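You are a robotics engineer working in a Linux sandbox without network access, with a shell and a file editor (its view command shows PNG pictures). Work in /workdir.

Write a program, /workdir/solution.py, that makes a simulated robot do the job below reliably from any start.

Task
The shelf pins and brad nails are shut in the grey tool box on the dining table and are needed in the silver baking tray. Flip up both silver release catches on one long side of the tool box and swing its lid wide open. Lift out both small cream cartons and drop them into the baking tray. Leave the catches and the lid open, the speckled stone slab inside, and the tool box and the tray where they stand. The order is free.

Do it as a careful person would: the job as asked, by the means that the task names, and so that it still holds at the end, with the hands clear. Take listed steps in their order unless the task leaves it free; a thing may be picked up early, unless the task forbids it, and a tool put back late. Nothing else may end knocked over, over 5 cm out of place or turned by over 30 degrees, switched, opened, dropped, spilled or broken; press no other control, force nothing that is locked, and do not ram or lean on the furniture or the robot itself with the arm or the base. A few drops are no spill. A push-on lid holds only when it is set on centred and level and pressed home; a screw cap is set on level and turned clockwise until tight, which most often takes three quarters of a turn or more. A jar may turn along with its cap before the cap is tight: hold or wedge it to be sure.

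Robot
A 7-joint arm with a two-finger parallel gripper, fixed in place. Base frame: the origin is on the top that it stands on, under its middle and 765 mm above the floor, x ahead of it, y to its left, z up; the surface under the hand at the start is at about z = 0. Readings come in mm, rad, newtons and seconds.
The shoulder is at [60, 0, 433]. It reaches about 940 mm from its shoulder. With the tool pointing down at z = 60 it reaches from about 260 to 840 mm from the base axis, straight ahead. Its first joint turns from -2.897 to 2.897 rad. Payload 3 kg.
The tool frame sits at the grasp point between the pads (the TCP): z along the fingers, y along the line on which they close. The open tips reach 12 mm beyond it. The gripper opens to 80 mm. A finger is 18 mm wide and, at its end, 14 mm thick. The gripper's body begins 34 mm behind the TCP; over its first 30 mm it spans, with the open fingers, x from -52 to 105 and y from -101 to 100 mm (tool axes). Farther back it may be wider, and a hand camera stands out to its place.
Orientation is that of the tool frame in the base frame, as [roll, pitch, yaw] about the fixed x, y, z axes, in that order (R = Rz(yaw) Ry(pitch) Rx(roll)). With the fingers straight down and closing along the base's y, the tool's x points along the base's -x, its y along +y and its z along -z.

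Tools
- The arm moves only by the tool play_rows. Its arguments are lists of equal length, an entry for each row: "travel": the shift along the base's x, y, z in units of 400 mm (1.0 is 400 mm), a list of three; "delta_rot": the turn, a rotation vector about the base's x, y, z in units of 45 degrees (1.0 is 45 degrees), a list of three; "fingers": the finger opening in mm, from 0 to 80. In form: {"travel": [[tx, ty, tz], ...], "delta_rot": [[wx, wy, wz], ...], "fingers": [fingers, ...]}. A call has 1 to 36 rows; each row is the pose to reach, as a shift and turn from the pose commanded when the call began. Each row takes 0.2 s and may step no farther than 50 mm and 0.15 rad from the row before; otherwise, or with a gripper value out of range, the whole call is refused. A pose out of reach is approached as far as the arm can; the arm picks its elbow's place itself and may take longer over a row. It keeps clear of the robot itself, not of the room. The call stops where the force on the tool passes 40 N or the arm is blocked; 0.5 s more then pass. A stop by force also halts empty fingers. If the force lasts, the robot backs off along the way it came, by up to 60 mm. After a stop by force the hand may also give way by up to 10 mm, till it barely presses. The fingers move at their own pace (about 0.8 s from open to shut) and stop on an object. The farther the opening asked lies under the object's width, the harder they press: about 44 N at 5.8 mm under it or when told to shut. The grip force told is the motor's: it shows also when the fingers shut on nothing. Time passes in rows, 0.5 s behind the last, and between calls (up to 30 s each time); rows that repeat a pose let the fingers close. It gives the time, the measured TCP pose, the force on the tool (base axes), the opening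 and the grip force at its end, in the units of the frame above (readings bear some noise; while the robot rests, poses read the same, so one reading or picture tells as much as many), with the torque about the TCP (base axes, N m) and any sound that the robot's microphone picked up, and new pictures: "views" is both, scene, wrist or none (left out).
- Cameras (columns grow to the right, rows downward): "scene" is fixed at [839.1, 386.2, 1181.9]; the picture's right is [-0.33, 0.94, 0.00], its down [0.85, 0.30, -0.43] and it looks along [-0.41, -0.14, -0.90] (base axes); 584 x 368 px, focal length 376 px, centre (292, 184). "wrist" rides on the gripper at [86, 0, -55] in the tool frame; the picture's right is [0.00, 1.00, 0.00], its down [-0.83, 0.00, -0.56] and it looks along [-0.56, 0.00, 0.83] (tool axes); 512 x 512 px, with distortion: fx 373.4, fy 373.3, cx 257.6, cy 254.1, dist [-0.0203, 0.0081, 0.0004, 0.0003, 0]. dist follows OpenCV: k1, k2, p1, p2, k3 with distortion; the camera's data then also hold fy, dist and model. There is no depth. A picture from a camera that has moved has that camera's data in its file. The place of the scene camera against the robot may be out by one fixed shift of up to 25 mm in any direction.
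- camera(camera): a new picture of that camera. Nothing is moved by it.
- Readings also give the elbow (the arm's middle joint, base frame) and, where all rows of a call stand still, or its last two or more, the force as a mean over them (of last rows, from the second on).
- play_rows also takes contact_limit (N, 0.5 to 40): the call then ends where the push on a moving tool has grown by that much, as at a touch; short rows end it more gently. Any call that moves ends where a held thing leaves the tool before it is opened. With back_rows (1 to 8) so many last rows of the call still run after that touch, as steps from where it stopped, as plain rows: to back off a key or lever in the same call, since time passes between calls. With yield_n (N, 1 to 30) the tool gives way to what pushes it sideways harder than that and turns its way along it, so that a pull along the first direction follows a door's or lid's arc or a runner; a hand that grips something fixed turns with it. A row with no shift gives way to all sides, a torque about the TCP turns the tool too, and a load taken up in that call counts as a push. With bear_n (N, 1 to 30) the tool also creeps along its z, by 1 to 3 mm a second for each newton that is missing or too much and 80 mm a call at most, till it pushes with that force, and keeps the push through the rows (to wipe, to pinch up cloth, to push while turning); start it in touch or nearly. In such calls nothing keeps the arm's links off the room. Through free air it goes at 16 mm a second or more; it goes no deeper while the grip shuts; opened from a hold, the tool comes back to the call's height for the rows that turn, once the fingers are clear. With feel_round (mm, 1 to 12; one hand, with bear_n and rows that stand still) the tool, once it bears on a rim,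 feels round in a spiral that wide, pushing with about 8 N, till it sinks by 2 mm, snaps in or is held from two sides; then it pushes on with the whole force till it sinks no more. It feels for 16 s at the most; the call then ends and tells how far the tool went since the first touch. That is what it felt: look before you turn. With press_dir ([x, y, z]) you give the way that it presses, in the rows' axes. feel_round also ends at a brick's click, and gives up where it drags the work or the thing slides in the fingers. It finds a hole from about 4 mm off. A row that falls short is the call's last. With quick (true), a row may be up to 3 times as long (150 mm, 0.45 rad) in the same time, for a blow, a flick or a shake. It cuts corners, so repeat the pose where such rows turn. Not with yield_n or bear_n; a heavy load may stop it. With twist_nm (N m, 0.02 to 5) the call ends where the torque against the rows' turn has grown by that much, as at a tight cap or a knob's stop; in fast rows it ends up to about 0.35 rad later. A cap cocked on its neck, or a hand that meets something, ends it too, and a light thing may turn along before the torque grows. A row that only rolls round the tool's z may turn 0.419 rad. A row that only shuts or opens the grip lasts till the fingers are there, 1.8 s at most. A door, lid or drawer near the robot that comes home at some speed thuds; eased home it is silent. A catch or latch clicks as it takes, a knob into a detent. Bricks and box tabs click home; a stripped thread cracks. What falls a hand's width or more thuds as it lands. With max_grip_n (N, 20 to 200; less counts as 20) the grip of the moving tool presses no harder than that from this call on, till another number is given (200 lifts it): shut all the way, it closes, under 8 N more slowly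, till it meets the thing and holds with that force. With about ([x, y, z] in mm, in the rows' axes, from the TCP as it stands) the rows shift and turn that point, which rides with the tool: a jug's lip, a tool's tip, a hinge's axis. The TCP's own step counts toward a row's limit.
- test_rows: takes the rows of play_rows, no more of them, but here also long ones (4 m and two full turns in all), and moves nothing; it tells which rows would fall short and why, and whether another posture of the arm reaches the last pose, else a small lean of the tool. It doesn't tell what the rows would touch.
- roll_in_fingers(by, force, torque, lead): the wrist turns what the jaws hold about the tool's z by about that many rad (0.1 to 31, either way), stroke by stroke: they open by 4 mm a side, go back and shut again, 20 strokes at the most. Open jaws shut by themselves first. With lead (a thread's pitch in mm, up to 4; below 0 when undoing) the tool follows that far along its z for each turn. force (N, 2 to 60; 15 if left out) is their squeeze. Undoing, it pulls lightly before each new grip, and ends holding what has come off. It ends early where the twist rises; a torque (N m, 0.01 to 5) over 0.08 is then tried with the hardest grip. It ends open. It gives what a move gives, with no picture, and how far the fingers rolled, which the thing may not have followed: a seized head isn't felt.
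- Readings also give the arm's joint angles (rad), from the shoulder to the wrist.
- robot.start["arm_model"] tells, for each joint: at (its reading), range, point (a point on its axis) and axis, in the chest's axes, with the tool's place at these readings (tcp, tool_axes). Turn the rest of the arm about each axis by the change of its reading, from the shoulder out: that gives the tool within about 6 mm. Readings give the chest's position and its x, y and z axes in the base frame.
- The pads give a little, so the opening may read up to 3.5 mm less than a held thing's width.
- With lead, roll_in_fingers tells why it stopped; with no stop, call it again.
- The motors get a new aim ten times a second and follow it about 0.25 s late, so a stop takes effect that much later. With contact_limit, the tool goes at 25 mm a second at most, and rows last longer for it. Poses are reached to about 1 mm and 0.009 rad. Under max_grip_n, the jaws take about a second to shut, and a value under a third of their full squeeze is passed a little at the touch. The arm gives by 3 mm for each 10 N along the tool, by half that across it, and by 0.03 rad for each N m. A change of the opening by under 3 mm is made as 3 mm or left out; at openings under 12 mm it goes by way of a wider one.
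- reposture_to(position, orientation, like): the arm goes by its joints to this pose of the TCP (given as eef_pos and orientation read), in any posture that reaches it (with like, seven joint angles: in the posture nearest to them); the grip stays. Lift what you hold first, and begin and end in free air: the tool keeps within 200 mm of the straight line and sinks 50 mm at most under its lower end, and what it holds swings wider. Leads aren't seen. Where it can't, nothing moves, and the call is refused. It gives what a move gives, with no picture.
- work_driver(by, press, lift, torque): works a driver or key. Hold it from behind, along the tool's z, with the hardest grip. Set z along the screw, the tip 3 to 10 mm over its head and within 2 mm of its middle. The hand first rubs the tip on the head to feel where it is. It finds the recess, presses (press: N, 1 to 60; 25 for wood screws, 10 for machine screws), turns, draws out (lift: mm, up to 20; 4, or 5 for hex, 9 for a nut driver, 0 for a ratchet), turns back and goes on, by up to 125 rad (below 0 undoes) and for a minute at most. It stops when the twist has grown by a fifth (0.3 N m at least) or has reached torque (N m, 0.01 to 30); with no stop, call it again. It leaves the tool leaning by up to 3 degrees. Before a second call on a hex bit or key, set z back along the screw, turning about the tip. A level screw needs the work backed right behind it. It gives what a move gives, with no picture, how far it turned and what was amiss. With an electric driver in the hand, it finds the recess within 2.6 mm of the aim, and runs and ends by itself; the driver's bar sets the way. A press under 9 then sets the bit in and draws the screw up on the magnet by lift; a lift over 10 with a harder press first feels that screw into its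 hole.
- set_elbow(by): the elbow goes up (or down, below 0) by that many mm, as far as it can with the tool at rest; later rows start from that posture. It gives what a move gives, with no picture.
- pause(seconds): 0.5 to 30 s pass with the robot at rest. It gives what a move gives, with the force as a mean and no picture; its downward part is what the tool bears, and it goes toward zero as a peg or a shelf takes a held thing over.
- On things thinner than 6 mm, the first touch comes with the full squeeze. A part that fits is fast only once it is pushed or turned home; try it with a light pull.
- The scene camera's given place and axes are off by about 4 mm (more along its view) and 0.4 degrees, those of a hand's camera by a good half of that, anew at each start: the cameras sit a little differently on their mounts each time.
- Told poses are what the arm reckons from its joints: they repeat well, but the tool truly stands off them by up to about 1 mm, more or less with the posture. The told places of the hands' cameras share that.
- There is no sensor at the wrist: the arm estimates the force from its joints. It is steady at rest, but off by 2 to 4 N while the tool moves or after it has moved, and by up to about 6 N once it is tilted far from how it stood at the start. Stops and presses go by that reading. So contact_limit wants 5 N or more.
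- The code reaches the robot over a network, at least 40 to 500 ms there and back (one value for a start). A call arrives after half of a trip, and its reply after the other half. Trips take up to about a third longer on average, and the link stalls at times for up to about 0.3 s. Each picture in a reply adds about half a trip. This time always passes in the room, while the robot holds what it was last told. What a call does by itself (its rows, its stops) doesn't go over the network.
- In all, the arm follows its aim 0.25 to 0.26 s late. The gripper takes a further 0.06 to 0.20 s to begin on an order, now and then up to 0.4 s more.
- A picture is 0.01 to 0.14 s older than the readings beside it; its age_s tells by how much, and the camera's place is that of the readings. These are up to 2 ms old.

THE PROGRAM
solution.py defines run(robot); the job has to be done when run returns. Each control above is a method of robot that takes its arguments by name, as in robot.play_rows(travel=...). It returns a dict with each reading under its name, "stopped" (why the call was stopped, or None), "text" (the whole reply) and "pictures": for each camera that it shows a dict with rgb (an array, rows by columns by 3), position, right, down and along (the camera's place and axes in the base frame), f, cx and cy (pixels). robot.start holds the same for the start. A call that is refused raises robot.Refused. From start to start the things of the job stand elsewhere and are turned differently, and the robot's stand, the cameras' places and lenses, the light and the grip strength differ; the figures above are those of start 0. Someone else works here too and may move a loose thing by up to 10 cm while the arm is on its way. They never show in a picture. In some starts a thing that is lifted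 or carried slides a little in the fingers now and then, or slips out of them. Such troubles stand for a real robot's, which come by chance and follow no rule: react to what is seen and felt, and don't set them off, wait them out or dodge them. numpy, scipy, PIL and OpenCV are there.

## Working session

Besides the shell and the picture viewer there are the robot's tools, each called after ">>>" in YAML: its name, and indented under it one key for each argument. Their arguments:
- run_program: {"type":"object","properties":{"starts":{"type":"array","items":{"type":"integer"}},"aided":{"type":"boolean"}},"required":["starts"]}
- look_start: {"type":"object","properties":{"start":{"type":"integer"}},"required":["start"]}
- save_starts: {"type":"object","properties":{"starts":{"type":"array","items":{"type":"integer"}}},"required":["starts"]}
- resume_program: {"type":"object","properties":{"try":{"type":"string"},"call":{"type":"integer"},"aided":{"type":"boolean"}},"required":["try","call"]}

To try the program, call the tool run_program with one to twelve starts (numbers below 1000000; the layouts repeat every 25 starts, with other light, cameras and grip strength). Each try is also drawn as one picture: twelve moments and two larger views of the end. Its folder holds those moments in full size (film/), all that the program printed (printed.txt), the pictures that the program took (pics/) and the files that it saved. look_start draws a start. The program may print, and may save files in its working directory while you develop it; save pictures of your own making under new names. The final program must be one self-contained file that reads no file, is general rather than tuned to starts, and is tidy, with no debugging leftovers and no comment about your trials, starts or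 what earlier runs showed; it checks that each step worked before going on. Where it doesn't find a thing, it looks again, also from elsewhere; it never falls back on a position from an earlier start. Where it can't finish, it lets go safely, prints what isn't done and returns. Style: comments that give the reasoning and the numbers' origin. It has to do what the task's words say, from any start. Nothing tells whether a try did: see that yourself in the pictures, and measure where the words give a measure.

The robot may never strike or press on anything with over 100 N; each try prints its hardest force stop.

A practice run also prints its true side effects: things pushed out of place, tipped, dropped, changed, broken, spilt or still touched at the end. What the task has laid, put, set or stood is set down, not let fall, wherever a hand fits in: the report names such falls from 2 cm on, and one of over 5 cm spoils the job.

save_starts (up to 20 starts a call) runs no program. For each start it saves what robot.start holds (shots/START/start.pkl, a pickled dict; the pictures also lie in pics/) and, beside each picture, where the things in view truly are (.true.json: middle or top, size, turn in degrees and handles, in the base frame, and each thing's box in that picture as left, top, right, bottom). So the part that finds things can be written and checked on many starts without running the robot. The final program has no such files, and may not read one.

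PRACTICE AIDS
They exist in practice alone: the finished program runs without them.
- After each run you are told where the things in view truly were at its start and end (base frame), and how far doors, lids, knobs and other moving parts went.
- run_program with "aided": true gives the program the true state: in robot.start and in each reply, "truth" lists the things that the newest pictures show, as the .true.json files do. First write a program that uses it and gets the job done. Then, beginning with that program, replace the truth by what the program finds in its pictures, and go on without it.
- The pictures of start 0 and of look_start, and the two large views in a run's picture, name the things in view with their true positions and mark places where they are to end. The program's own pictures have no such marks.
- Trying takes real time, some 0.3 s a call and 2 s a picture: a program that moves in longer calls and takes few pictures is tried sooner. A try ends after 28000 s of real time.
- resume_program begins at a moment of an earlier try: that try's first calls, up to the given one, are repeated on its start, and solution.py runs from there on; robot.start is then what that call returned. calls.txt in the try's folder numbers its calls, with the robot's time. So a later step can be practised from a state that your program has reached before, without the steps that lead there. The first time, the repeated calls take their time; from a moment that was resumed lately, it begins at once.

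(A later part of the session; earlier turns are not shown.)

>>> run_program:
  starts: [6,1,2,3]
  aided: true

```text
start 6: the program ran to its end; ended at 138 s after 63 calls; force stops 0; side effects: none; picture: runs/009_start6/film.png
truly, at the start (base frame, mm): tool box left catch middle [524.0, 38.0, 115.0], turned to 0.0 degrees (shut 0.0, open 100.0); tool box right catch middle [524.0, 262.0, 115.0], turned to 0.0 degrees (shut 0.0, open 100.0); tool box lid middle [413.0, 150.0, 170.0], turned to -0.0 degrees (shut 0.0, open 105.0); baking tray middle [333.0, 510.0, 9.0], turned 178.0 degrees
truly, at the end (base frame, mm): tool box left catch middle [537.0, 38.0, 78.0], turned to 100.0 degrees (shut 0.0, open 100.0); tool box right catch middle [537.0, 262.0, 78.0], turned to 100.0 degrees (shut 0.0, open 100.0); tool box lid middle [238.0, 150.0, 213.0], turned to 105.0 degrees (shut 0.0, open 105.0); shelf pin box middle [451.0, 536.0, 34.0], turned -2.0 degrees; baking tray middle [333.0, 510.0, 9.0], turned 178.0 degrees; brad nail box middle [235.0, 556.0, 34.0], turned 88.0 degrees
truly, parts that move: tool box left catch turns from 0 (shut) to 100 (open) degrees: 0 at the start, 0 to 100 on the way, 100 at the end; tool box right catch turns from 0 (shut) to 100 (open) degrees: 0 at the start, 0 to 100 on the way, 100 at the end; tool box lid turns from 0 (shut) to 105 (open) degrees: -0 at the start, -0 to 105 on the way, 105 at the end
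 'brad nail box', 'centre': [411.0, 81.0, 54.0], 'size': [100.0, 65.0, 60.0], 'yaw': 0.0, 'tilt': 0, 'foot_top_z': [24.0, 84.0]}
hover_carton t=112.1 p=[414.6, 81.2, 190.2] F=[0.9, -0.9, 1.0] gap=79.7 gf=0.1 q=[-0.035, 0.152, 0.229, 2.581, 0.052, 0.791, 0.157]  
last_look t=113.8 p=[414.3, 81.8, 112.0] F=[-1.3, -0.2, 0.6] gap=79.7 gf=0.0 q=[-0.01, 0.394, 0.19, 2.541, -0.016, 0.59, 0.197]  
down t=116.0 p=[414.5, 81.1, 74.8] F=[0.7, 0.3, -0.3] gap=79.7 gf=0.1 q=[0.009, 0.515, 0.162, 2.503, -0.042, 0.51, 0.209]  
grip t=118.1 p=[414.5, 81.1, 74.9] F=[0.6, 0.3, 0.4] gap=63.7 gf=31.9 q=[0.009, 0.515, 0.162, 2.503, -0.042, 0.511, 0.209]  
lifted t=120.5 p=[414.2, 81.2, 215.4] F=[-1.0, -0.4, -1.6] gap=63.7 gf=32.0 q=[-0.031, 0.079, 0.229, 2.581, 0.072, 0.862, 0.147]  
spot 36.49197017339887 Pose(p=array([234.63139465, 558.46253689,  53.        ]), heading=np.float64(4.6774823953448035), lean=np.float64(0.3839724354387525)) 73.42049714953777 598.9543419829392 (np.float64(0.2681607393112334), np.float64(1.2677290024437768))
over_tray t=126.8 p=[234.6, 558.9, 214.9] F=[-0.8, -0.6, -2.5] gap=63.7 gf=31.6 q=[0.761, 0.71, 0.623, 1.723, -0.483, 1.264, 0.063]  
None t=129.1 p=[235.0, 559.0, 88.1] F=[-0.5, 0.7, -0.8] gap=63.7 gf=32.1 q=[0.829, 0.955, 0.532, 1.653, -0.607, 1.107, 0.12]  
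set t=131.4 p=[235.0, 559.1, 55.0] F=[-1.0, 0.0, -1.9] gap=63.7 gf=32.3 q=[0.853, 1.025, 0.501, 1.614, -0.628, 1.072, 0.127] stopped in row 5: the force on the tool changed by as much as was asked; the commanded pose now lies on the row's line, as far along as the tool got 
release t=132.8 p=[235.0, 559.1, 55.0] F=[-1.0, 0.0, -1.4] gap=79.7 gf=0.1 q=[0.853, 1.025, 0.501, 1.613, -0.628, 1.072, 0.127]  
above_placed t=134.7 p=[234.9, 559.0, 230.4] F=[-1.0, -0.2, 0.3] gap=79.7 gf=0.1 q=[0.759, 0.682, 0.628, 1.723, -0.471, 1.286, 0.052]  
None t=136.4 p=[211.2, 502.4, 399.8] F=[-1.4, 0.9, -0.3] gap=79.7 gf=0.1 q=[0.611, 0.25, 0.759, 1.861, -0.229, 1.487, -0.082]  
tray t=138.0 p=[262.7, 377.3, 419.9] F=[-1.0, -0.6, 0.2] gap=79.7 gf=0.0 q=[0.403, -0.333, 0.632, 2.363, 0.199, 1.197, -0.168]  
    {'left catch': 100.0, 'right catch': 100.0, 'lid': 105.0} [411. 150.   0.] [333. 510.   0.]
{'shelf pin box': {'name': 'shelf pin box', 'centre': [451.0, 536.0, 34.0], 'size': [100.0, 65.0, 60.0], 'yaw': -2.0, 'tilt': 0, 'foot_top_z': [4.0, 64.0]}, 'brad nail box': {'name': 'brad nail box', 'centre': [235.0, 556.0, 34.0], 'size': [100.0, 65.0, 60.0], 'yaw': 88.0, 'tilt': 0, 'foot_top_z': [4.0, 64.0]}}

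start 1: the program ran to its end; ended at 144 s after 64 calls; force stops 0; side effects: none; picture: runs/009_start1/film.png
truly, at the start (base frame, mm): tool box left catch middle [603.0, 86.0, 115.0], turned to 0.0 degrees (shut 0.0, open 100.0); tool box right catch middle [603.0, 310.0, 115.0], turned to 0.0 degrees (shut 0.0, open 100.0); tool box lid middle [492.0, 198.0, 170.0], turned to -0.0 degrees (shut 0.0, open 105.0); baking tray middle [316.0, 657.0, 9.0], turned 164.0 degrees
truly, at the end (base frame, mm): tool box left catch middle [616.0, 86.0, 78.0], turned to 100.0 degrees (shut 0.0, open 100.0); tool box right catch middle [616.0, 310.0, 78.0], turned to 100.0 degrees (shut 0.0, open 100.0); tool box lid middle [317.0, 198.0, 213.0], turned to 105.0 degrees (shut 0.0, open 105.0); shelf pin box middle [203.0, 625.0, 34.0], turned 74.0 degrees; baking tray middle [316.0, 657.0, 9.0], turned 164.0 degrees; brad nail box middle [329.0, 685.0, 34.0], turned 164.0 degrees
truly, parts that move: tool box left catch turns from 0 (shut) to 100 (open) degrees: 0 at the start, 0 to 100 on the way, 100 at the end; tool box right catch turns from 0 (shut) to 100 (open) degrees: 0 at the start, 0 to 100 on the way, 100 at the end; tool box lid turns from 0 (shut) to 105 (open) degrees: -0 at the start, -0 to 105 on the way, 105 at the end
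84.0]}
hover_carton t=113.0 p=[493.2, 127.6, 190.1] F=[0.8, 0.8, 2.4] gap=79.8 gf=0.0 q=[0.377, 0.332, -0.117, 2.285, 0.171, 0.904, 0.122]  
last_look t=114.7 p=[493.6, 127.9, 112.1] F=[-0.3, 1.0, 0.1] gap=79.8 gf=0.0 q=[0.358, 0.527, -0.087, 2.246, 0.213, 0.75, 0.084]  
down t=116.8 p=[493.2, 128.1, 75.0] F=[0.0, 1.1, 1.7] gap=79.8 gf=0.0 q=[0.346, 0.625, -0.07, 2.213, 0.229, 0.688, 0.07]  
grip t=119.0 p=[493.2, 128.1, 75.2] F=[-0.1, 1.1, 2.0] gap=63.8 gf=21.2 q=[0.346, 0.625, -0.07, 2.213, 0.229, 0.686, 0.07]  
lifted t=121.4 p=[493.6, 127.1, 215.1] F=[0.2, 0.7, -2.3] gap=63.8 gf=21.0 q=[0.363, 0.274, -0.108, 2.286, 0.15, 0.958, 0.138]  
spot 68.62874122334054 Pose(p=array([324.26912067, 685.83785088,  53.        ]), heading=np.float64(6.003932626860493), lean=np.float64(0.3839724354387525)) 65.41497845564619 670.5235985355724 (np.float64(1.6593337904536218), np.float64(1.2030061828170782))
over_tray t=126.2 p=[454.1, 516.9, 215.0] F=[0.9, -1.3, -2.0] gap=63.8 gf=20.3 q=[0.787, 0.803, 0.154, 1.393, -0.044, 1.33, 0.19]  
over_tray t=130.4 p=[324.6, 685.5, 215.5] F=[1.3, 0.1, -1.0] gap=63.8 gf=20.6 q=[1.03, 0.878, 0.346, 1.356, -0.757, 1.063, -1.185]  
None t=132.6 p=[324.3, 686.5, 89.1] F=[0.7, 0.6, -0.9] gap=63.8 gf=20.3 q=[1.077, 1.126, 0.281, 1.234, -0.82, 0.941, -1.119]  
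set t=134.9 p=[325.2, 685.3, 54.9] F=[0.1, 1.0, 1.5] gap=63.8 gf=20.7 q=[1.091, 1.206, 0.264, 1.173, -0.827, 0.92, -1.114] stopped in row 5: the force on the tool changed by as much as was asked; the commanded pose now lies on the row's line, as far along as the tool got 
release t=136.5 p=[325.2, 685.3, 54.9] F=[0.2, 1.0, 1.6] gap=79.8 gf=0.0 q=[1.091, 1.206, 0.264, 1.173, -0.827, 0.92, -1.114]  
above_placed t=138.3 p=[324.8, 685.2, 230.3] F=[0.8, -0.1, 0.6] gap=79.8 gf=0.1 q=[1.031, 0.855, 0.346, 1.356, -0.742, 1.086, -1.203]  
None t=140.0 p=[292.4, 616.7, 399.9] F=[0.4, -0.2, -0.9] gap=79.8 gf=0.0 q=[0.923, 0.405, 0.452, 1.656, -0.599, 1.208, -1.278]  
tray t=143.4 p=[261.2, 517.7, 420.1] F=[2.1, 1.7, -0.5] gap=79.8 gf=0.0 q=[0.86, 0.12, 0.354, 1.927, -0.042, 1.243, 0.026]  
    {'left catch': 100.0, 'right catch': 100.0, 'lid': 105.0} [490. 198.   0.] [316. 657.   0.]
{'shelf pin box': {'name': 'shelf pin box', 'centre': [203.0, 625.0, 34.0], 'size': [100.0, 65.0, 60.0], 'yaw': 74.0, 'tilt': 0, 'foot_top_z': [4.0, 64.0]}, 'brad nail box': {'name': 'brad nail box', 'centre': [329.0, 685.0, 34.0], 'size': [100.0, 65.0, 60.0], 'yaw': 164.0, 'tilt': 0, 'foot_top_z': [4.0, 64.0]}}

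start 2: the program crashed; ended at 152 s after 66 calls; force stops 0; side effects: sundry is still touched; picture: runs/009_start2/film.png
truly, at the start (base frame, mm): tool box left catch middle [603.0, 86.0, 115.0], turned to 0.0 degrees (shut 0.0, open 100.0); tool box right catch middle [603.0, 310.0, 115.0], turned to 0.0 degrees (shut 0.0, open 100.0); tool box lid middle [492.0, 198.0, 170.0], turned to -0.0 degrees (shut 0.0, open 105.0); baking tray middle [410.0, 737.0, 9.0], turned -2.0 degrees
truly, at the end (base frame, mm): tool box left catch middle [616.0, 86.0, 78.0], turned to 100.0 degrees (shut 0.0, open 100.0); tool box right catch middle [616.0, 310.0, 78.0], turned to 100.0 degrees (shut 0.0, open 100.0); tool box lid middle [317.0, 198.0, 213.0], turned to 105.0 degrees (shut 0.0, open 105.0); shelf pin box middle [291.0, 711.0, 34.0], turned 178.0 degrees; baking tray middle [410.0, 737.0, 9.0], turned -2.0 degrees; brad nail box middle [491.0, 128.0, 194.0], turned 0.0 degrees; tool box middle [490.0, 198.0, 62.0], turned 90.0 degrees; quartz offcut middle [490.0, 198.0, 14.0], turned -90.0 degrees
truly, parts that move: tool box left catch turns from 0 (shut) to 100 (open) degrees: 0 at the start, 0 to 100 on the way, 100 at the end; tool box right catch turns from 0 (shut) to 100 (open) degrees: 0 at the start, 0 to 100 on the way, 100 at the end; tool box lid turns from 0 (shut) to 105 (open) degrees: -0 at the start, -0 to 105 on the way, 105 at the end
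d in row 5: the force on the tool changed by as much as was asked; the commanded pose now lies on the row's line, as far along as the tool got 
release t=126.3 p=[289.0, 711.4, 55.0] F=[-1.9, 1.7, 2.2] gap=79.5 gf=0.1 q=[1.084, 1.234, 0.356, 1.161, -0.974, 0.89, -1.227]  
above_placed t=128.2 p=[288.2, 710.9, 229.7] F=[-1.3, -0.1, 0.8] gap=79.5 gf=0.0 q=[1.011, 0.885, 0.452, 1.358, -0.866, 1.044, -1.323]  
None t=130.1 p=[259.7, 640.0, 398.8] F=[0.4, -0.6, 2.1] gap=79.5 gf=0.1 q=[0.862, 0.428, 0.585, 1.674, -0.682, 1.147, -1.405]  
tray t=134.2 p=[345.0, 601.8, 419.7] F=[0.6, 1.0, -0.7] gap=79.5 gf=0.0 q=[0.853, 0.49, 0.356, 1.419, -0.161, 1.396, 0.091]  
    {'left catch': 100.0, 'right catch': 100.0, 'lid': 105.0} [490. 198.   0.] [410. 737.   0.]
None t=138.4 p=[528.7, 198.7, 399.7] F=[-1.3, 1.1, -0.8] gap=79.5 gf=0.1 q=[0.347, 0.129, 0.005, 1.946, 0.129, 1.429, 0.307]  
inside t=140.9 p=[519.1, 197.7, 279.7] F=[-0.4, 2.0, -0.8] gap=79.5 gf=0.1 q=[0.347, 0.258, 0.016, 2.103, 0.141, 1.143, 0.278]  
{'name': 'brad nail box', 'centre': [490.0, 128.0, 54.0], 'size': [100.0, 65.0, 60.0], 'yaw': 0.0, 'tilt': 0, 'foot_top_z': [24.0, 84.0]}
hover_carton t=142.5 p=[492.4, 127.6, 190.2] F=[-0.5, 0.4, 0.7] gap=79.5 gf=0.1 q=[0.281, 0.328, -0.023, 2.29, 0.133, 0.899, 0.154]  
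last_look t=144.4 p=[492.2, 128.1, 111.7] F=[0.4, -0.1, 0.7] gap=79.5 gf=0.1 q=[0.274, 0.524, -0.009, 2.253, 0.152, 0.74, 0.131]  
down t=146.7 p=[491.7, 127.8, 74.7] F=[1.6, 2.1, 0.3] gap=79.5 gf=0.1 q=[0.269, 0.623, -0.002, 2.218, 0.159, 0.675, 0.12]  
grip t=149.4 p=[491.8, 127.7, 75.0] F=[1.5, 1.4, 1.5] gap=63.5 gf=32.6 q=[0.271, 0.621, -0.003, 2.218, 0.157, 0.677, 0.124]  
lifted t=152.0 p=[491.9, 127.8, 215.1] F=[-0.7, 2.3, -1.1] gap=63.5 gf=32.9 q=[0.274, 0.271, -0.017, 2.292, 0.12, 0.955, 0.166]  
Traceback (most recent call last):
  File "solution.py", line 121, in run
    try: job(robot, A)
         ~~~^^^^^^^^^^
  File "solution.py", line 203, in job
    cost, q, g = spots(B, tray_now(), [np.array(known()[n]['centre']) for n in placed], 2-k)
                 ~~~~~^^^^^^^^^^^^^^^^^^^^^^^^^^^^^^^^^^^^^^^^^^^^^^^^^^^^^^^^^^^^^^^^^^^^^^
  File "solution.py", line 113, in spots
    if left < 2: return out[0]
                        ~~~^^^
IndexError: list index out of range

start 3: the program ran to its end; ended at 149 s after 61 calls; force stops 0; side effects: none; picture: runs/009_start3/film.png
truly, at the start (base frame, mm): tool box left catch middle [662.0, 38.0, 115.0], turned to 0.0 degrees (shut 0.0, open 100.0); tool box right catch middle [662.0, 262.0, 115.0], turned to 0.0 degrees (shut 0.0, open 100.0); tool box lid middle [551.0, 150.0, 170.0], turned to -0.0 degrees (shut 0.0, open 105.0); baking tray middle [365.0, 619.0, 9.0], turned 36.0 degrees
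truly, at the end (base frame, mm): tool box left catch middle [675.0, 38.0, 78.0], turned to 100.0 degrees (shut 0.0, open 100.0); tool box right catch middle [675.0, 262.0, 78.0], turned to 100.0 degrees (shut 0.0, open 100.0); tool box lid middle [376.0, 150.0, 213.0], turned to 105.0 degrees (shut 0.0, open 105.0); shelf pin box middle [392.0, 617.0, 34.0], turned 141.0 degrees; baking tray middle [365.0, 619.0, 9.0], turned 36.0 degrees; brad nail box middle [554.0, 84.0, 54.0], turned 1.0 degrees
truly, parts that move: tool box left catch turns from 0 (shut) to 100 (open) degrees: 0 at the start, 0 to 100 on the way, 100 at the end; tool box right catch turns from 0 (shut) to 100 (open) degrees: 0 at the start, 0 to 100 on the way, 100 at the end; tool box lid turns from 0 (shut) to 105 (open) degrees: -0 at the start, -0 to 105 on the way, 105 at the end
[350.4, 556.7, 399.9] F=[-0.6, 1.0, -0.7] gap=79.6 gf=0.0 q=[0.869, 0.353, 0.372, 1.696, -0.51, 1.288, -1.047]  
tray t=121.4 p=[298.7, 484.3, 420.3] F=[2.2, 1.7, -2.3] gap=79.6 gf=0.0 q=[0.81, 0.07, 0.309, 1.986, -0.021, 1.229, 0.019]  
    {'left catch': 100.0, 'right catch': 100.0, 'lid': 105.0} [549. 150.   0.] [365. 619.   0.]
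None t=124.8 p=[588.9, 149.8, 400.2] F=[-0.4, 0.2, -1.0] gap=79.6 gf=0.0 q=[0.333, 0.264, -0.101, 1.759, 0.119, 1.499, 0.201]  
inside t=126.7 p=[579.4, 149.6, 279.4] F=[1.8, 1.0, -0.3] gap=79.6 gf=0.0 q=[0.37, 0.377, -0.131, 1.923, 0.148, 1.225, 0.162]  
{'name': 'brad nail box', 'centre': [549.0, 80.0, 54.0], 'size': [100.0, 65.0, 60.0], 'yaw': 0.0, 'tilt': 0, 'foot_top_z': [24.0, 84.0]}
hover_carton t=128.4 p=[551.5, 79.4, 190.1] F=[0.3, 0.6, -0.5] gap=79.6 gf=0.0 q=[0.298, 0.442, -0.157, 2.103, 0.148, 0.991, 0.037]  
last_look t=130.4 p=[552.5, 80.1, 111.6] F=[1.5, 0.8, 0.4] gap=79.6 gf=0.1 q=[0.278, 0.62, -0.129, 2.063, 0.182, 0.853, 0.012]  
down t=132.8 p=[552.0, 79.6, 74.8] F=[1.0, 1.0, 1.8] gap=79.6 gf=0.0 q=[0.267, 0.709, -0.113, 2.032, 0.195, 0.796, 0.002]  
grip t=135.3 p=[552.1, 79.6, 75.2] F=[1.2, 0.8, 1.6] gap=63.4 gf=33.0 q=[0.267, 0.709, -0.115, 2.032, 0.194, 0.796, 0.002]  
lifted t=137.3 p=[552.1, 79.8, 168.0] F=[1.2, 0.6, -1.0] gap=32.0 gf=0.0 q=[0.283, 0.487, -0.14, 2.1, 0.152, 0.944, 0.033] stopped in row 5: the held thing left the tool; the commanded pose is now the measured one 
slipped t=139.1 p=[551.9, 79.9, 167.7] F=[1.0, 0.9, -0.8] gap=0.0 gf=0.1 q=[0.283, 0.487, -0.14, 2.1, 0.152, 0.944, 0.035]  
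release t=141.8 p=[551.8, 79.9, 167.7] F=[0.9, 1.0, -0.8] gap=79.6 gf=0.0 q=[0.283, 0.487, -0.14, 2.1, 0.152, 0.944, 0.035]  
above_placed t=143.2 p=[551.9, 79.4, 230.4] F=[0.7, 0.7, -2.2] gap=79.6 gf=0.1 q=[0.29, 0.356, -0.15, 2.107, 0.122, 1.065, 0.058]  
None t=145.1 p=[496.3, 71.8, 399.3] F=[1.3, -0.1, -1.4] gap=79.6 gf=0.0 q=[0.293, -0.056, -0.152, 2.171, 0.049, 1.4, 0.126]  
tray t=148.6 p=[298.4, 484.7, 420.0] F=[1.8, -1.0, -0.1] gap=79.6 gf=0.0 q=[0.752, 0.075, 0.368, 1.983, -0.024, 1.234, 0.019]  
    {'left catch': 100.0, 'right catch': 100.0, 'lid': 105.0} [549. 150.   0.] [365. 619.   0.]
{'shelf pin box': {'name': 'shelf pin box', 'centre': [392.0, 617.0, 34.0], 'size': [100.0, 65.0, 60.0], 'yaw': 141.0, 'tilt': 0, 'foot_top_z': [4.0, 64.0]}, 'brad nail box': {'name': 'brad nail box', 'centre': [554.0, 84.0, 54.0], 'size': [100.0, 65.0, 60.0], 'yaw': 1.0, 'tilt': 0, 'foot_top_z': [24.0, 84.0]}}
```

```bash
cd /workdir && ls && ls dev runs && cat dev/aided.py
```

```text
dev
pics
runs
shots
solution.py
start0
v
dev:
aided.py
base.py
e1.py
e2.py
e3.py
e4.py
e5.py
geo.py
logs.py
mont.py

runs:
003_start13
004_start13
005_start13
006_start0
006_start11
007_start13
008_start0
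008_start6
009_start1
009_start2
009_start3
009_start6
import pickle
from collections import namedtuple
import numpy as np, cv2
from scipy.spatial.transform import Rotation

SHOULDER = np.array([60., 0., 433.])
UPPER_ARM, FOREARM = 326.6, 392.8
UP = np.array([0., 0., 1.])
Pose = namedtuple('Pose', 'p heading lean')

def wrap(a): return (a + np.pi) % (2*np.pi) - np.pi
def axes(heading, lean):
    c, s, a, b = np.cos(heading), np.sin(heading), np.cos(lean), np.sin(lean)
    x = np.array([c*a, s*a, b]); z = np.array([c*b, s*b, -a])
    return np.c_[x, np.cross(z, x), z]
def wrist_of(pose):
    z = axes(pose.heading, pose.lean)[:, 2]
    w = pose.p - 207*z
    d = SHOULDER - w; d -= z*(d@z)
    return w + 88*d/np.linalg.norm(d)
def stretch(pose): return np.linalg.norm(wrist_of(pose)-SHOULDER)
def twist(pose):
    az = np.arctan2(pose.p[1], pose.p[0]-SHOULDER[0])
    return wrap(pose.heading-np.pi-az-0.785)+0.785, az

class Arm:
    def __init__(s, robot):
        s.robot = robot; s.now = robot.start; s.opening = 80.; s.log=[('start',robot.start)]
        s.sync()
    def sync(s):
        s.p = np.array(s.now['eef_pos'], float)
        s.R = Rotation.from_euler('xyz', s.now['orientation']).as_matrix()
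    def pose(s):
        x = s.R[:, 0]
        return Pose(s.p.copy(), np.arctan2(x[1], x[0]), np.arcsin(x[2]))
    def move(s, *poses, step=40., opening=None, rest=0, views=None, tag=None, **kw):
        if opening is not None: s.opening = opening
        def vec(q):
            t, az = twist(q); return np.r_[q.p, t+az+np.pi, q.lean]
        rows = []; a = vec(s.pose())
        for q in poses or [s.pose()]:
            b = vec(q)
            n = max(1, int(np.ceil(max(np.linalg.norm(b[:3]-a[:3])/step, np.linalg.norm(b[3:]-a[3:])/0.13))))
            rows += [a+(b-a)*i/n for i in range(1, n+1)]; a = b
        rows += [rows[-1]]*rest
        while rows:
            n = 36 if len(rows) <= 36 and np.ptp(np.array(rows)[:,3]) < 2.6 else 20
            part, rows = rows[:n], rows[n:]
            Rs = [axes(r[3], r[4]) for r in part]
            extra = dict(views=views) if views and not rows else {}
            s.now = s.robot.play_rows(travel=[((r[:3]-s.p)/400).tolist() for r in part],
                delta_rot=[(Rotation.from_matrix(R@s.R.T).as_rotvec()/(np.pi/4)).tolist() for R in Rs],
                fingers=[s.opening]*len(part), **kw, **extra)
            r=s.now
            short = 'out of reach' in r['text']
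            s.log.append((tag if not rows else None,r))
            print(f"{tag} t={r['t']:.1f} p={r['eef_pos']} F={r['force']} gap={r['finger_gap']} gf={r['finger_force']} q={r['joint angles']} {r['stopped'] or ''}", [l for l in r['text'].split('\n') if l.startswith(('out of','sound','heard'))] or '')
            if r['stopped'] or short:
                s.sync(); return False
            s.p, s.R = part[-1][:3], Rs[-1]
        return True

class Frame:
    def __init__(s, x, y, yaw):
        s.c = np.array([x, y, 0.]); s.yaw = yaw
        s.R = Rotation.from_euler('z', yaw).as_matrix()
    def at(s, *p): return s.c + np.asarray(p[0] if len(p) == 1 else p, float)@s.R.T
    def local(s, p): return (np.asarray(p)-s.c)@s.R
    def front(s, u, v, z, lean): return Pose(s.at(u, v, z), s.yaw, -np.radians(lean))
    def back(s, u, v, z, lean): return Pose(s.at(u, v, z), s.yaw+np.pi, np.radians(lean))

def swing(piv, pt, deg):
    a = np.radians(deg); d = np.array(pt, float)-piv
    return np.array(piv)+[d[0]*np.cos(a)-d[1]*np.sin(a), d[0]*np.sin(a)+d[1]*np.cos(a)]
def truth(r): return {t['name']: t for t in r['truth']}

def lid_gap(box, pose):
    w = wrist_of(pose); d = w-SHOULDER; L = np.linalg.norm(d); d /= L
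    n = UP-d*d[2]; n /= np.linalg.norm(n)
    a = (UPPER_ARM**2-FOREARM**2+L*L)/(2*L)
    e = SHOULDER+a*d+np.sqrt(max(UPPER_ARM**2-a*a, 0))*n
    left = np.cross(n, d); R = axes(pose.heading, pose.lean)
    pts = [(w+(e-w)*t, 60) for t in (0, .15, .3, .5)]+[(w+(e-w)*t+85*left, 48) for t in (0, .15, .3)]
    pts += [(pose.p+R@[x, y, z], r) for x, y, z, r in ((0,75,-65,32),(0,-75,-65,32),(85,0,-70,30),(0,0,-130,52),(0,0,-220,52))]
    q = box.local(np.array([p for p, _ in pts]))
    c, s = np.cos(np.radians(105)), np.sin(np.radians(105))
    du, dz = q[:, 0]+102, q[:, 2]-125
    l = np.c_[du*c+dz*s, q[:, 1], -du*s+dz*c]
    g1 = np.linalg.norm(l-np.clip(l, [0, -200, 0], [205, 200, 55]), axis=1)
    g2 = np.linalg.norm(q-np.clip(q, [-100, -200, 0], [100, 200, 125]), axis=1)
    return (np.minimum(g1, g2)-[r for _, r in pts]).min()

LEAN = 22
def spots(box, tray, others, left):
    out = []
    for h in np.arange(24)*np.pi/12:
        R = np.array([[np.cos(h), np.sin(h)], [-np.sin(h), np.cos(h)]])
        hand = np.abs(np.array([[x, y] for x in (-65, 85) for y in (-102, 102)])@R).max(0)
        for a in np.arange(-120, 121, 20.):
            for b in np.arange(-60, 61, 15.):
                c = np.array([[x, y] for x in (-65, 85) for y in (-102, 102)])@R+[a, b]
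                if (np.abs(c) > [205, 145]).any(): continue
                q = Pose(tray.at(a, b, 53), tray.yaw+h, np.radians(LEAN))
                if any(np.linalg.norm((q.p-o)[:2]) < 135 for o in others): continue
                hi = q._replace(p=q.p+[0, 0, 160])
                t = twist(q)[0]
                if max(stretch(q), stretch(hi)) > 695 or not -1.4 < t < 3.0: continue
                g = lid_gap(box, q)
                if g < 15: continue
                turn = abs(t+twist(q)[1]+np.pi-(box.yaw+np.pi))
                out.append((max(0, 70-g)*2+turn*15+max(0, stretch(q)-660)+0.1*np.hypot(a, 2*b), q, g))
    out.sort(key=lambda o: o[0])
    if left < 2: return out[0]
    P = np.array([o[1].p for o in out]); C = np.array([o[0] for o in out])
    D = np.linalg.norm(P[:, None]-P[None], axis=2)
    i, j = np.unravel_index(np.argmin(C[:, None]+C[None]+1e4*(D < 140)), D.shape)
    return out[i] if out[i][2] > out[j][2] else out[j]

def run(robot):
    A = Arm(robot)
    try: job(robot, A)
    finally: pickle.dump(A.log, open('log.pkl', 'wb'))

def job(robot, A):
    T = {}
    def known():
        for _, r in A.log: T.update(truth(r))
        return T
    def box_now():
        lid = known()['tool box lid']; v = -np.array(lid['axis']); yaw = np.arctan2(v[1], v[0])-np.pi/2
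        return Frame(lid['pivot'][0]+102*np.cos(yaw), lid['pivot'][1]+102*np.sin(yaw), yaw)
    def tray_now():
        t = known()['baking tray']; return Frame(*t['centre'][:2], np.radians(t['yaw']))
    def state(): print('   ', {k[9:]: t['now'] for k, t in known().items() if 'now' in t}, box_now().c.round(), tray_now().c)
    def tray_view(tag):
        t = tray_now(); d = t.c-SHOULDER*[1,1,0]; az = np.arctan2(d[1], d[0]); d /= np.linalg.norm(d)
        A.move(Pose(t.c-150*d+[0, 0, 420], az+np.pi, np.radians(8)), views='both', tag=tag, rest=1)
    B = box_now()
    A.move(B.back(30, 0, 480, 28), views='both', tag='top', rest=1)
    B = box_now()
    A.move(B.front(150, 0, 330, 0), views='wrist', tag='front', rest=1)
    for v in (-112, 112):
        B = box_now()
        A.move(B.front(125, v, 205, 20), opening=62, views='wrist', tag='hover_catch', rest=1)
        B = box_now()
        A.move(B.front(121, v, 160, 20))
        c, off = np.array((114., 135.)), np.array((4., 5.))
        u, z = c+off
        A.move(B.front(u, v, z, 20), step=10, contact_limit=8, tag='down')
        A.move(opening=0, max_grip_n=20, rest=5, tag='pinch')
        for lo, hi in ((0, 30), (30, 65), (65, 97)):
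            P = []
            for b in np.linspace(lo, hi, 7)[1:]:
                u, z = swing((104, 91), c, -b)+off; P.append(B.front(u, v, z, 20))
            A.move(*P, rest=1, tag='arc')
        A.move(opening=62, rest=2, tag='release')
        A.move(B.front(u, v, 205, 20), B.front(150, 0, 330, 0), opening=80, views='wrist', tag='front', rest=1); state()
    B = box_now()
    A.move(B.front(122, 0, 205, 28), views='wrist', tag='hover_lip', rest=1)
    B = box_now()
    c, off = np.array((112., 134.)), np.array((4., 4.))
    A.move(B.front(118, 0, 160, 28))
    u, z = c+off
    A.move(B.front(u, 0, z, 28), step=10, contact_limit=8, tag='down')
    A.move(opening=0, max_grip_n=30, rest=5, tag='pinch')
    for lo, hi in ((0, 4), (4, 30), (30, 60), (60, 80), (80, 95), (95, 102)):
        P = []
        for b in np.linspace(lo, hi, int((hi-lo)/4)+2)[1:]:
            u, z = swing((-102, 125), c, b)+off; P.append(B.front(u, 0, z, 28))
        if not A.move(*P, rest=1, tag='lid', views='scene' if hi==60 else None): break
    A.move(opening=80, rest=3, tag='release')
    A.move(B.front(u+10, 0, z+60, 28), B.front(30, 0, 440, 10), B.back(30, 0, 480, 28), views='both', tag='top', rest=1); state()
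    tray_view('tray')
    placed = []
    names = sorted(('shelf pin box', 'brad nail box'), key=lambda n: np.linalg.norm(known()[n]['centre']-tray_now().c))
    for k, name in enumerate(names):
        def carton(n):
            t = known()[n]; return Frame(*t['centre'][:2], B.yaw+wrap(2*(np.radians(t['yaw'])-B.yaw))/2)
        for attempt in range(4):
            B = box_now()
            if attempt == 0: A.move(B.back(40, 0, 400, LEAN))
            A.move(B.back(30, 0, 280, LEAN), views='wrist', tag='inside', rest=1, opening=80)
            C = carton(name); print(known()[name])
            if k == 0:
                O = carton(names[1]); d = C.local(O.c)
                if abs(d[1])-65 < 26:
                    s = -np.sign(d[1])
                    A.move(C.back(-4, -12*s, 112, LEAN), opening=0, step=25, rest=2)
                    A.move(C.back(-4, -12*s, 90, LEAN), step=10, contact_limit=5, tag='touch')
                    z = A.p[2]-2.5
                    A.move(C.back(-4, -12*s, z, LEAN), rest=2, tag='press')
                    A.move(C.back(-4, (-12+35-(abs(d[1])-65))*s, z, LEAN), step=4, rest=1, tag='drag')
                    A.move(A.pose()._replace(p=A.p+[0, 0, 60]))
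                    continue
            A.move(C.back(3, 0, 190, LEAN), views='wrist', tag='hover_carton', rest=1)
            A.move(C.back(3, 0, 112, LEAN), step=25, views='wrist', tag='last_look', rest=1)
            if np.linalg.norm(carton(name).c-C.c) > 3: print('MOVED', name, C.c, carton(name).c); continue
            if A.move(C.back(3, 0, 75, LEAN), step=10, contact_limit=8, tag='down'): break
            print('BLOCKED')
        A.move(opening=0, max_grip_n=35, rest=5, tag='grip')
        ok = A.move(C.back(3, 0, 215, LEAN), step=20, rest=2, views='both', tag='lifted')
        if ok:
            cost, q, g = spots(B, tray_now(), [np.array(known()[n]['centre']) for n in placed], 2-k)
            print('spot', cost, q, g, stretch(q), twist(q))
            side = np.sign(B.local(q.p)[1])
            ok = A.move(B.back(10, side*260, 215, LEAN), q._replace(p=q.p+[0, 0, 162]), step=25, rest=1, views='both', tag='over_tray')
        if ok:
            cost, q, g = spots(B, tray_now(), [np.array(known()[n]['centre']) for n in placed], 2-k)
            ok = A.move(q._replace(p=q.p+[0, 0, 162]), q._replace(p=q.p+[0, 0, 35]), step=25)
        if ok:
            A.move(q._replace(p=q.p+[0, 0, -8]), step=10, contact_limit=5, tag='set')
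        else:
            A.move(views='both', rest=3, tag='slipped')
        A.move(opening=80, rest=3, tag='release')
        q = A.pose()
        A.move(q._replace(p=np.r_[q.p[:2], 230]), views='wrist', tag='above_placed', rest=1)
        A.move(q._replace(p=np.r_[q.p[:2]*0.9, 400]))
        tray_view('tray'); placed.append(name); state()
    print({n: known()[n] for n in names})
```

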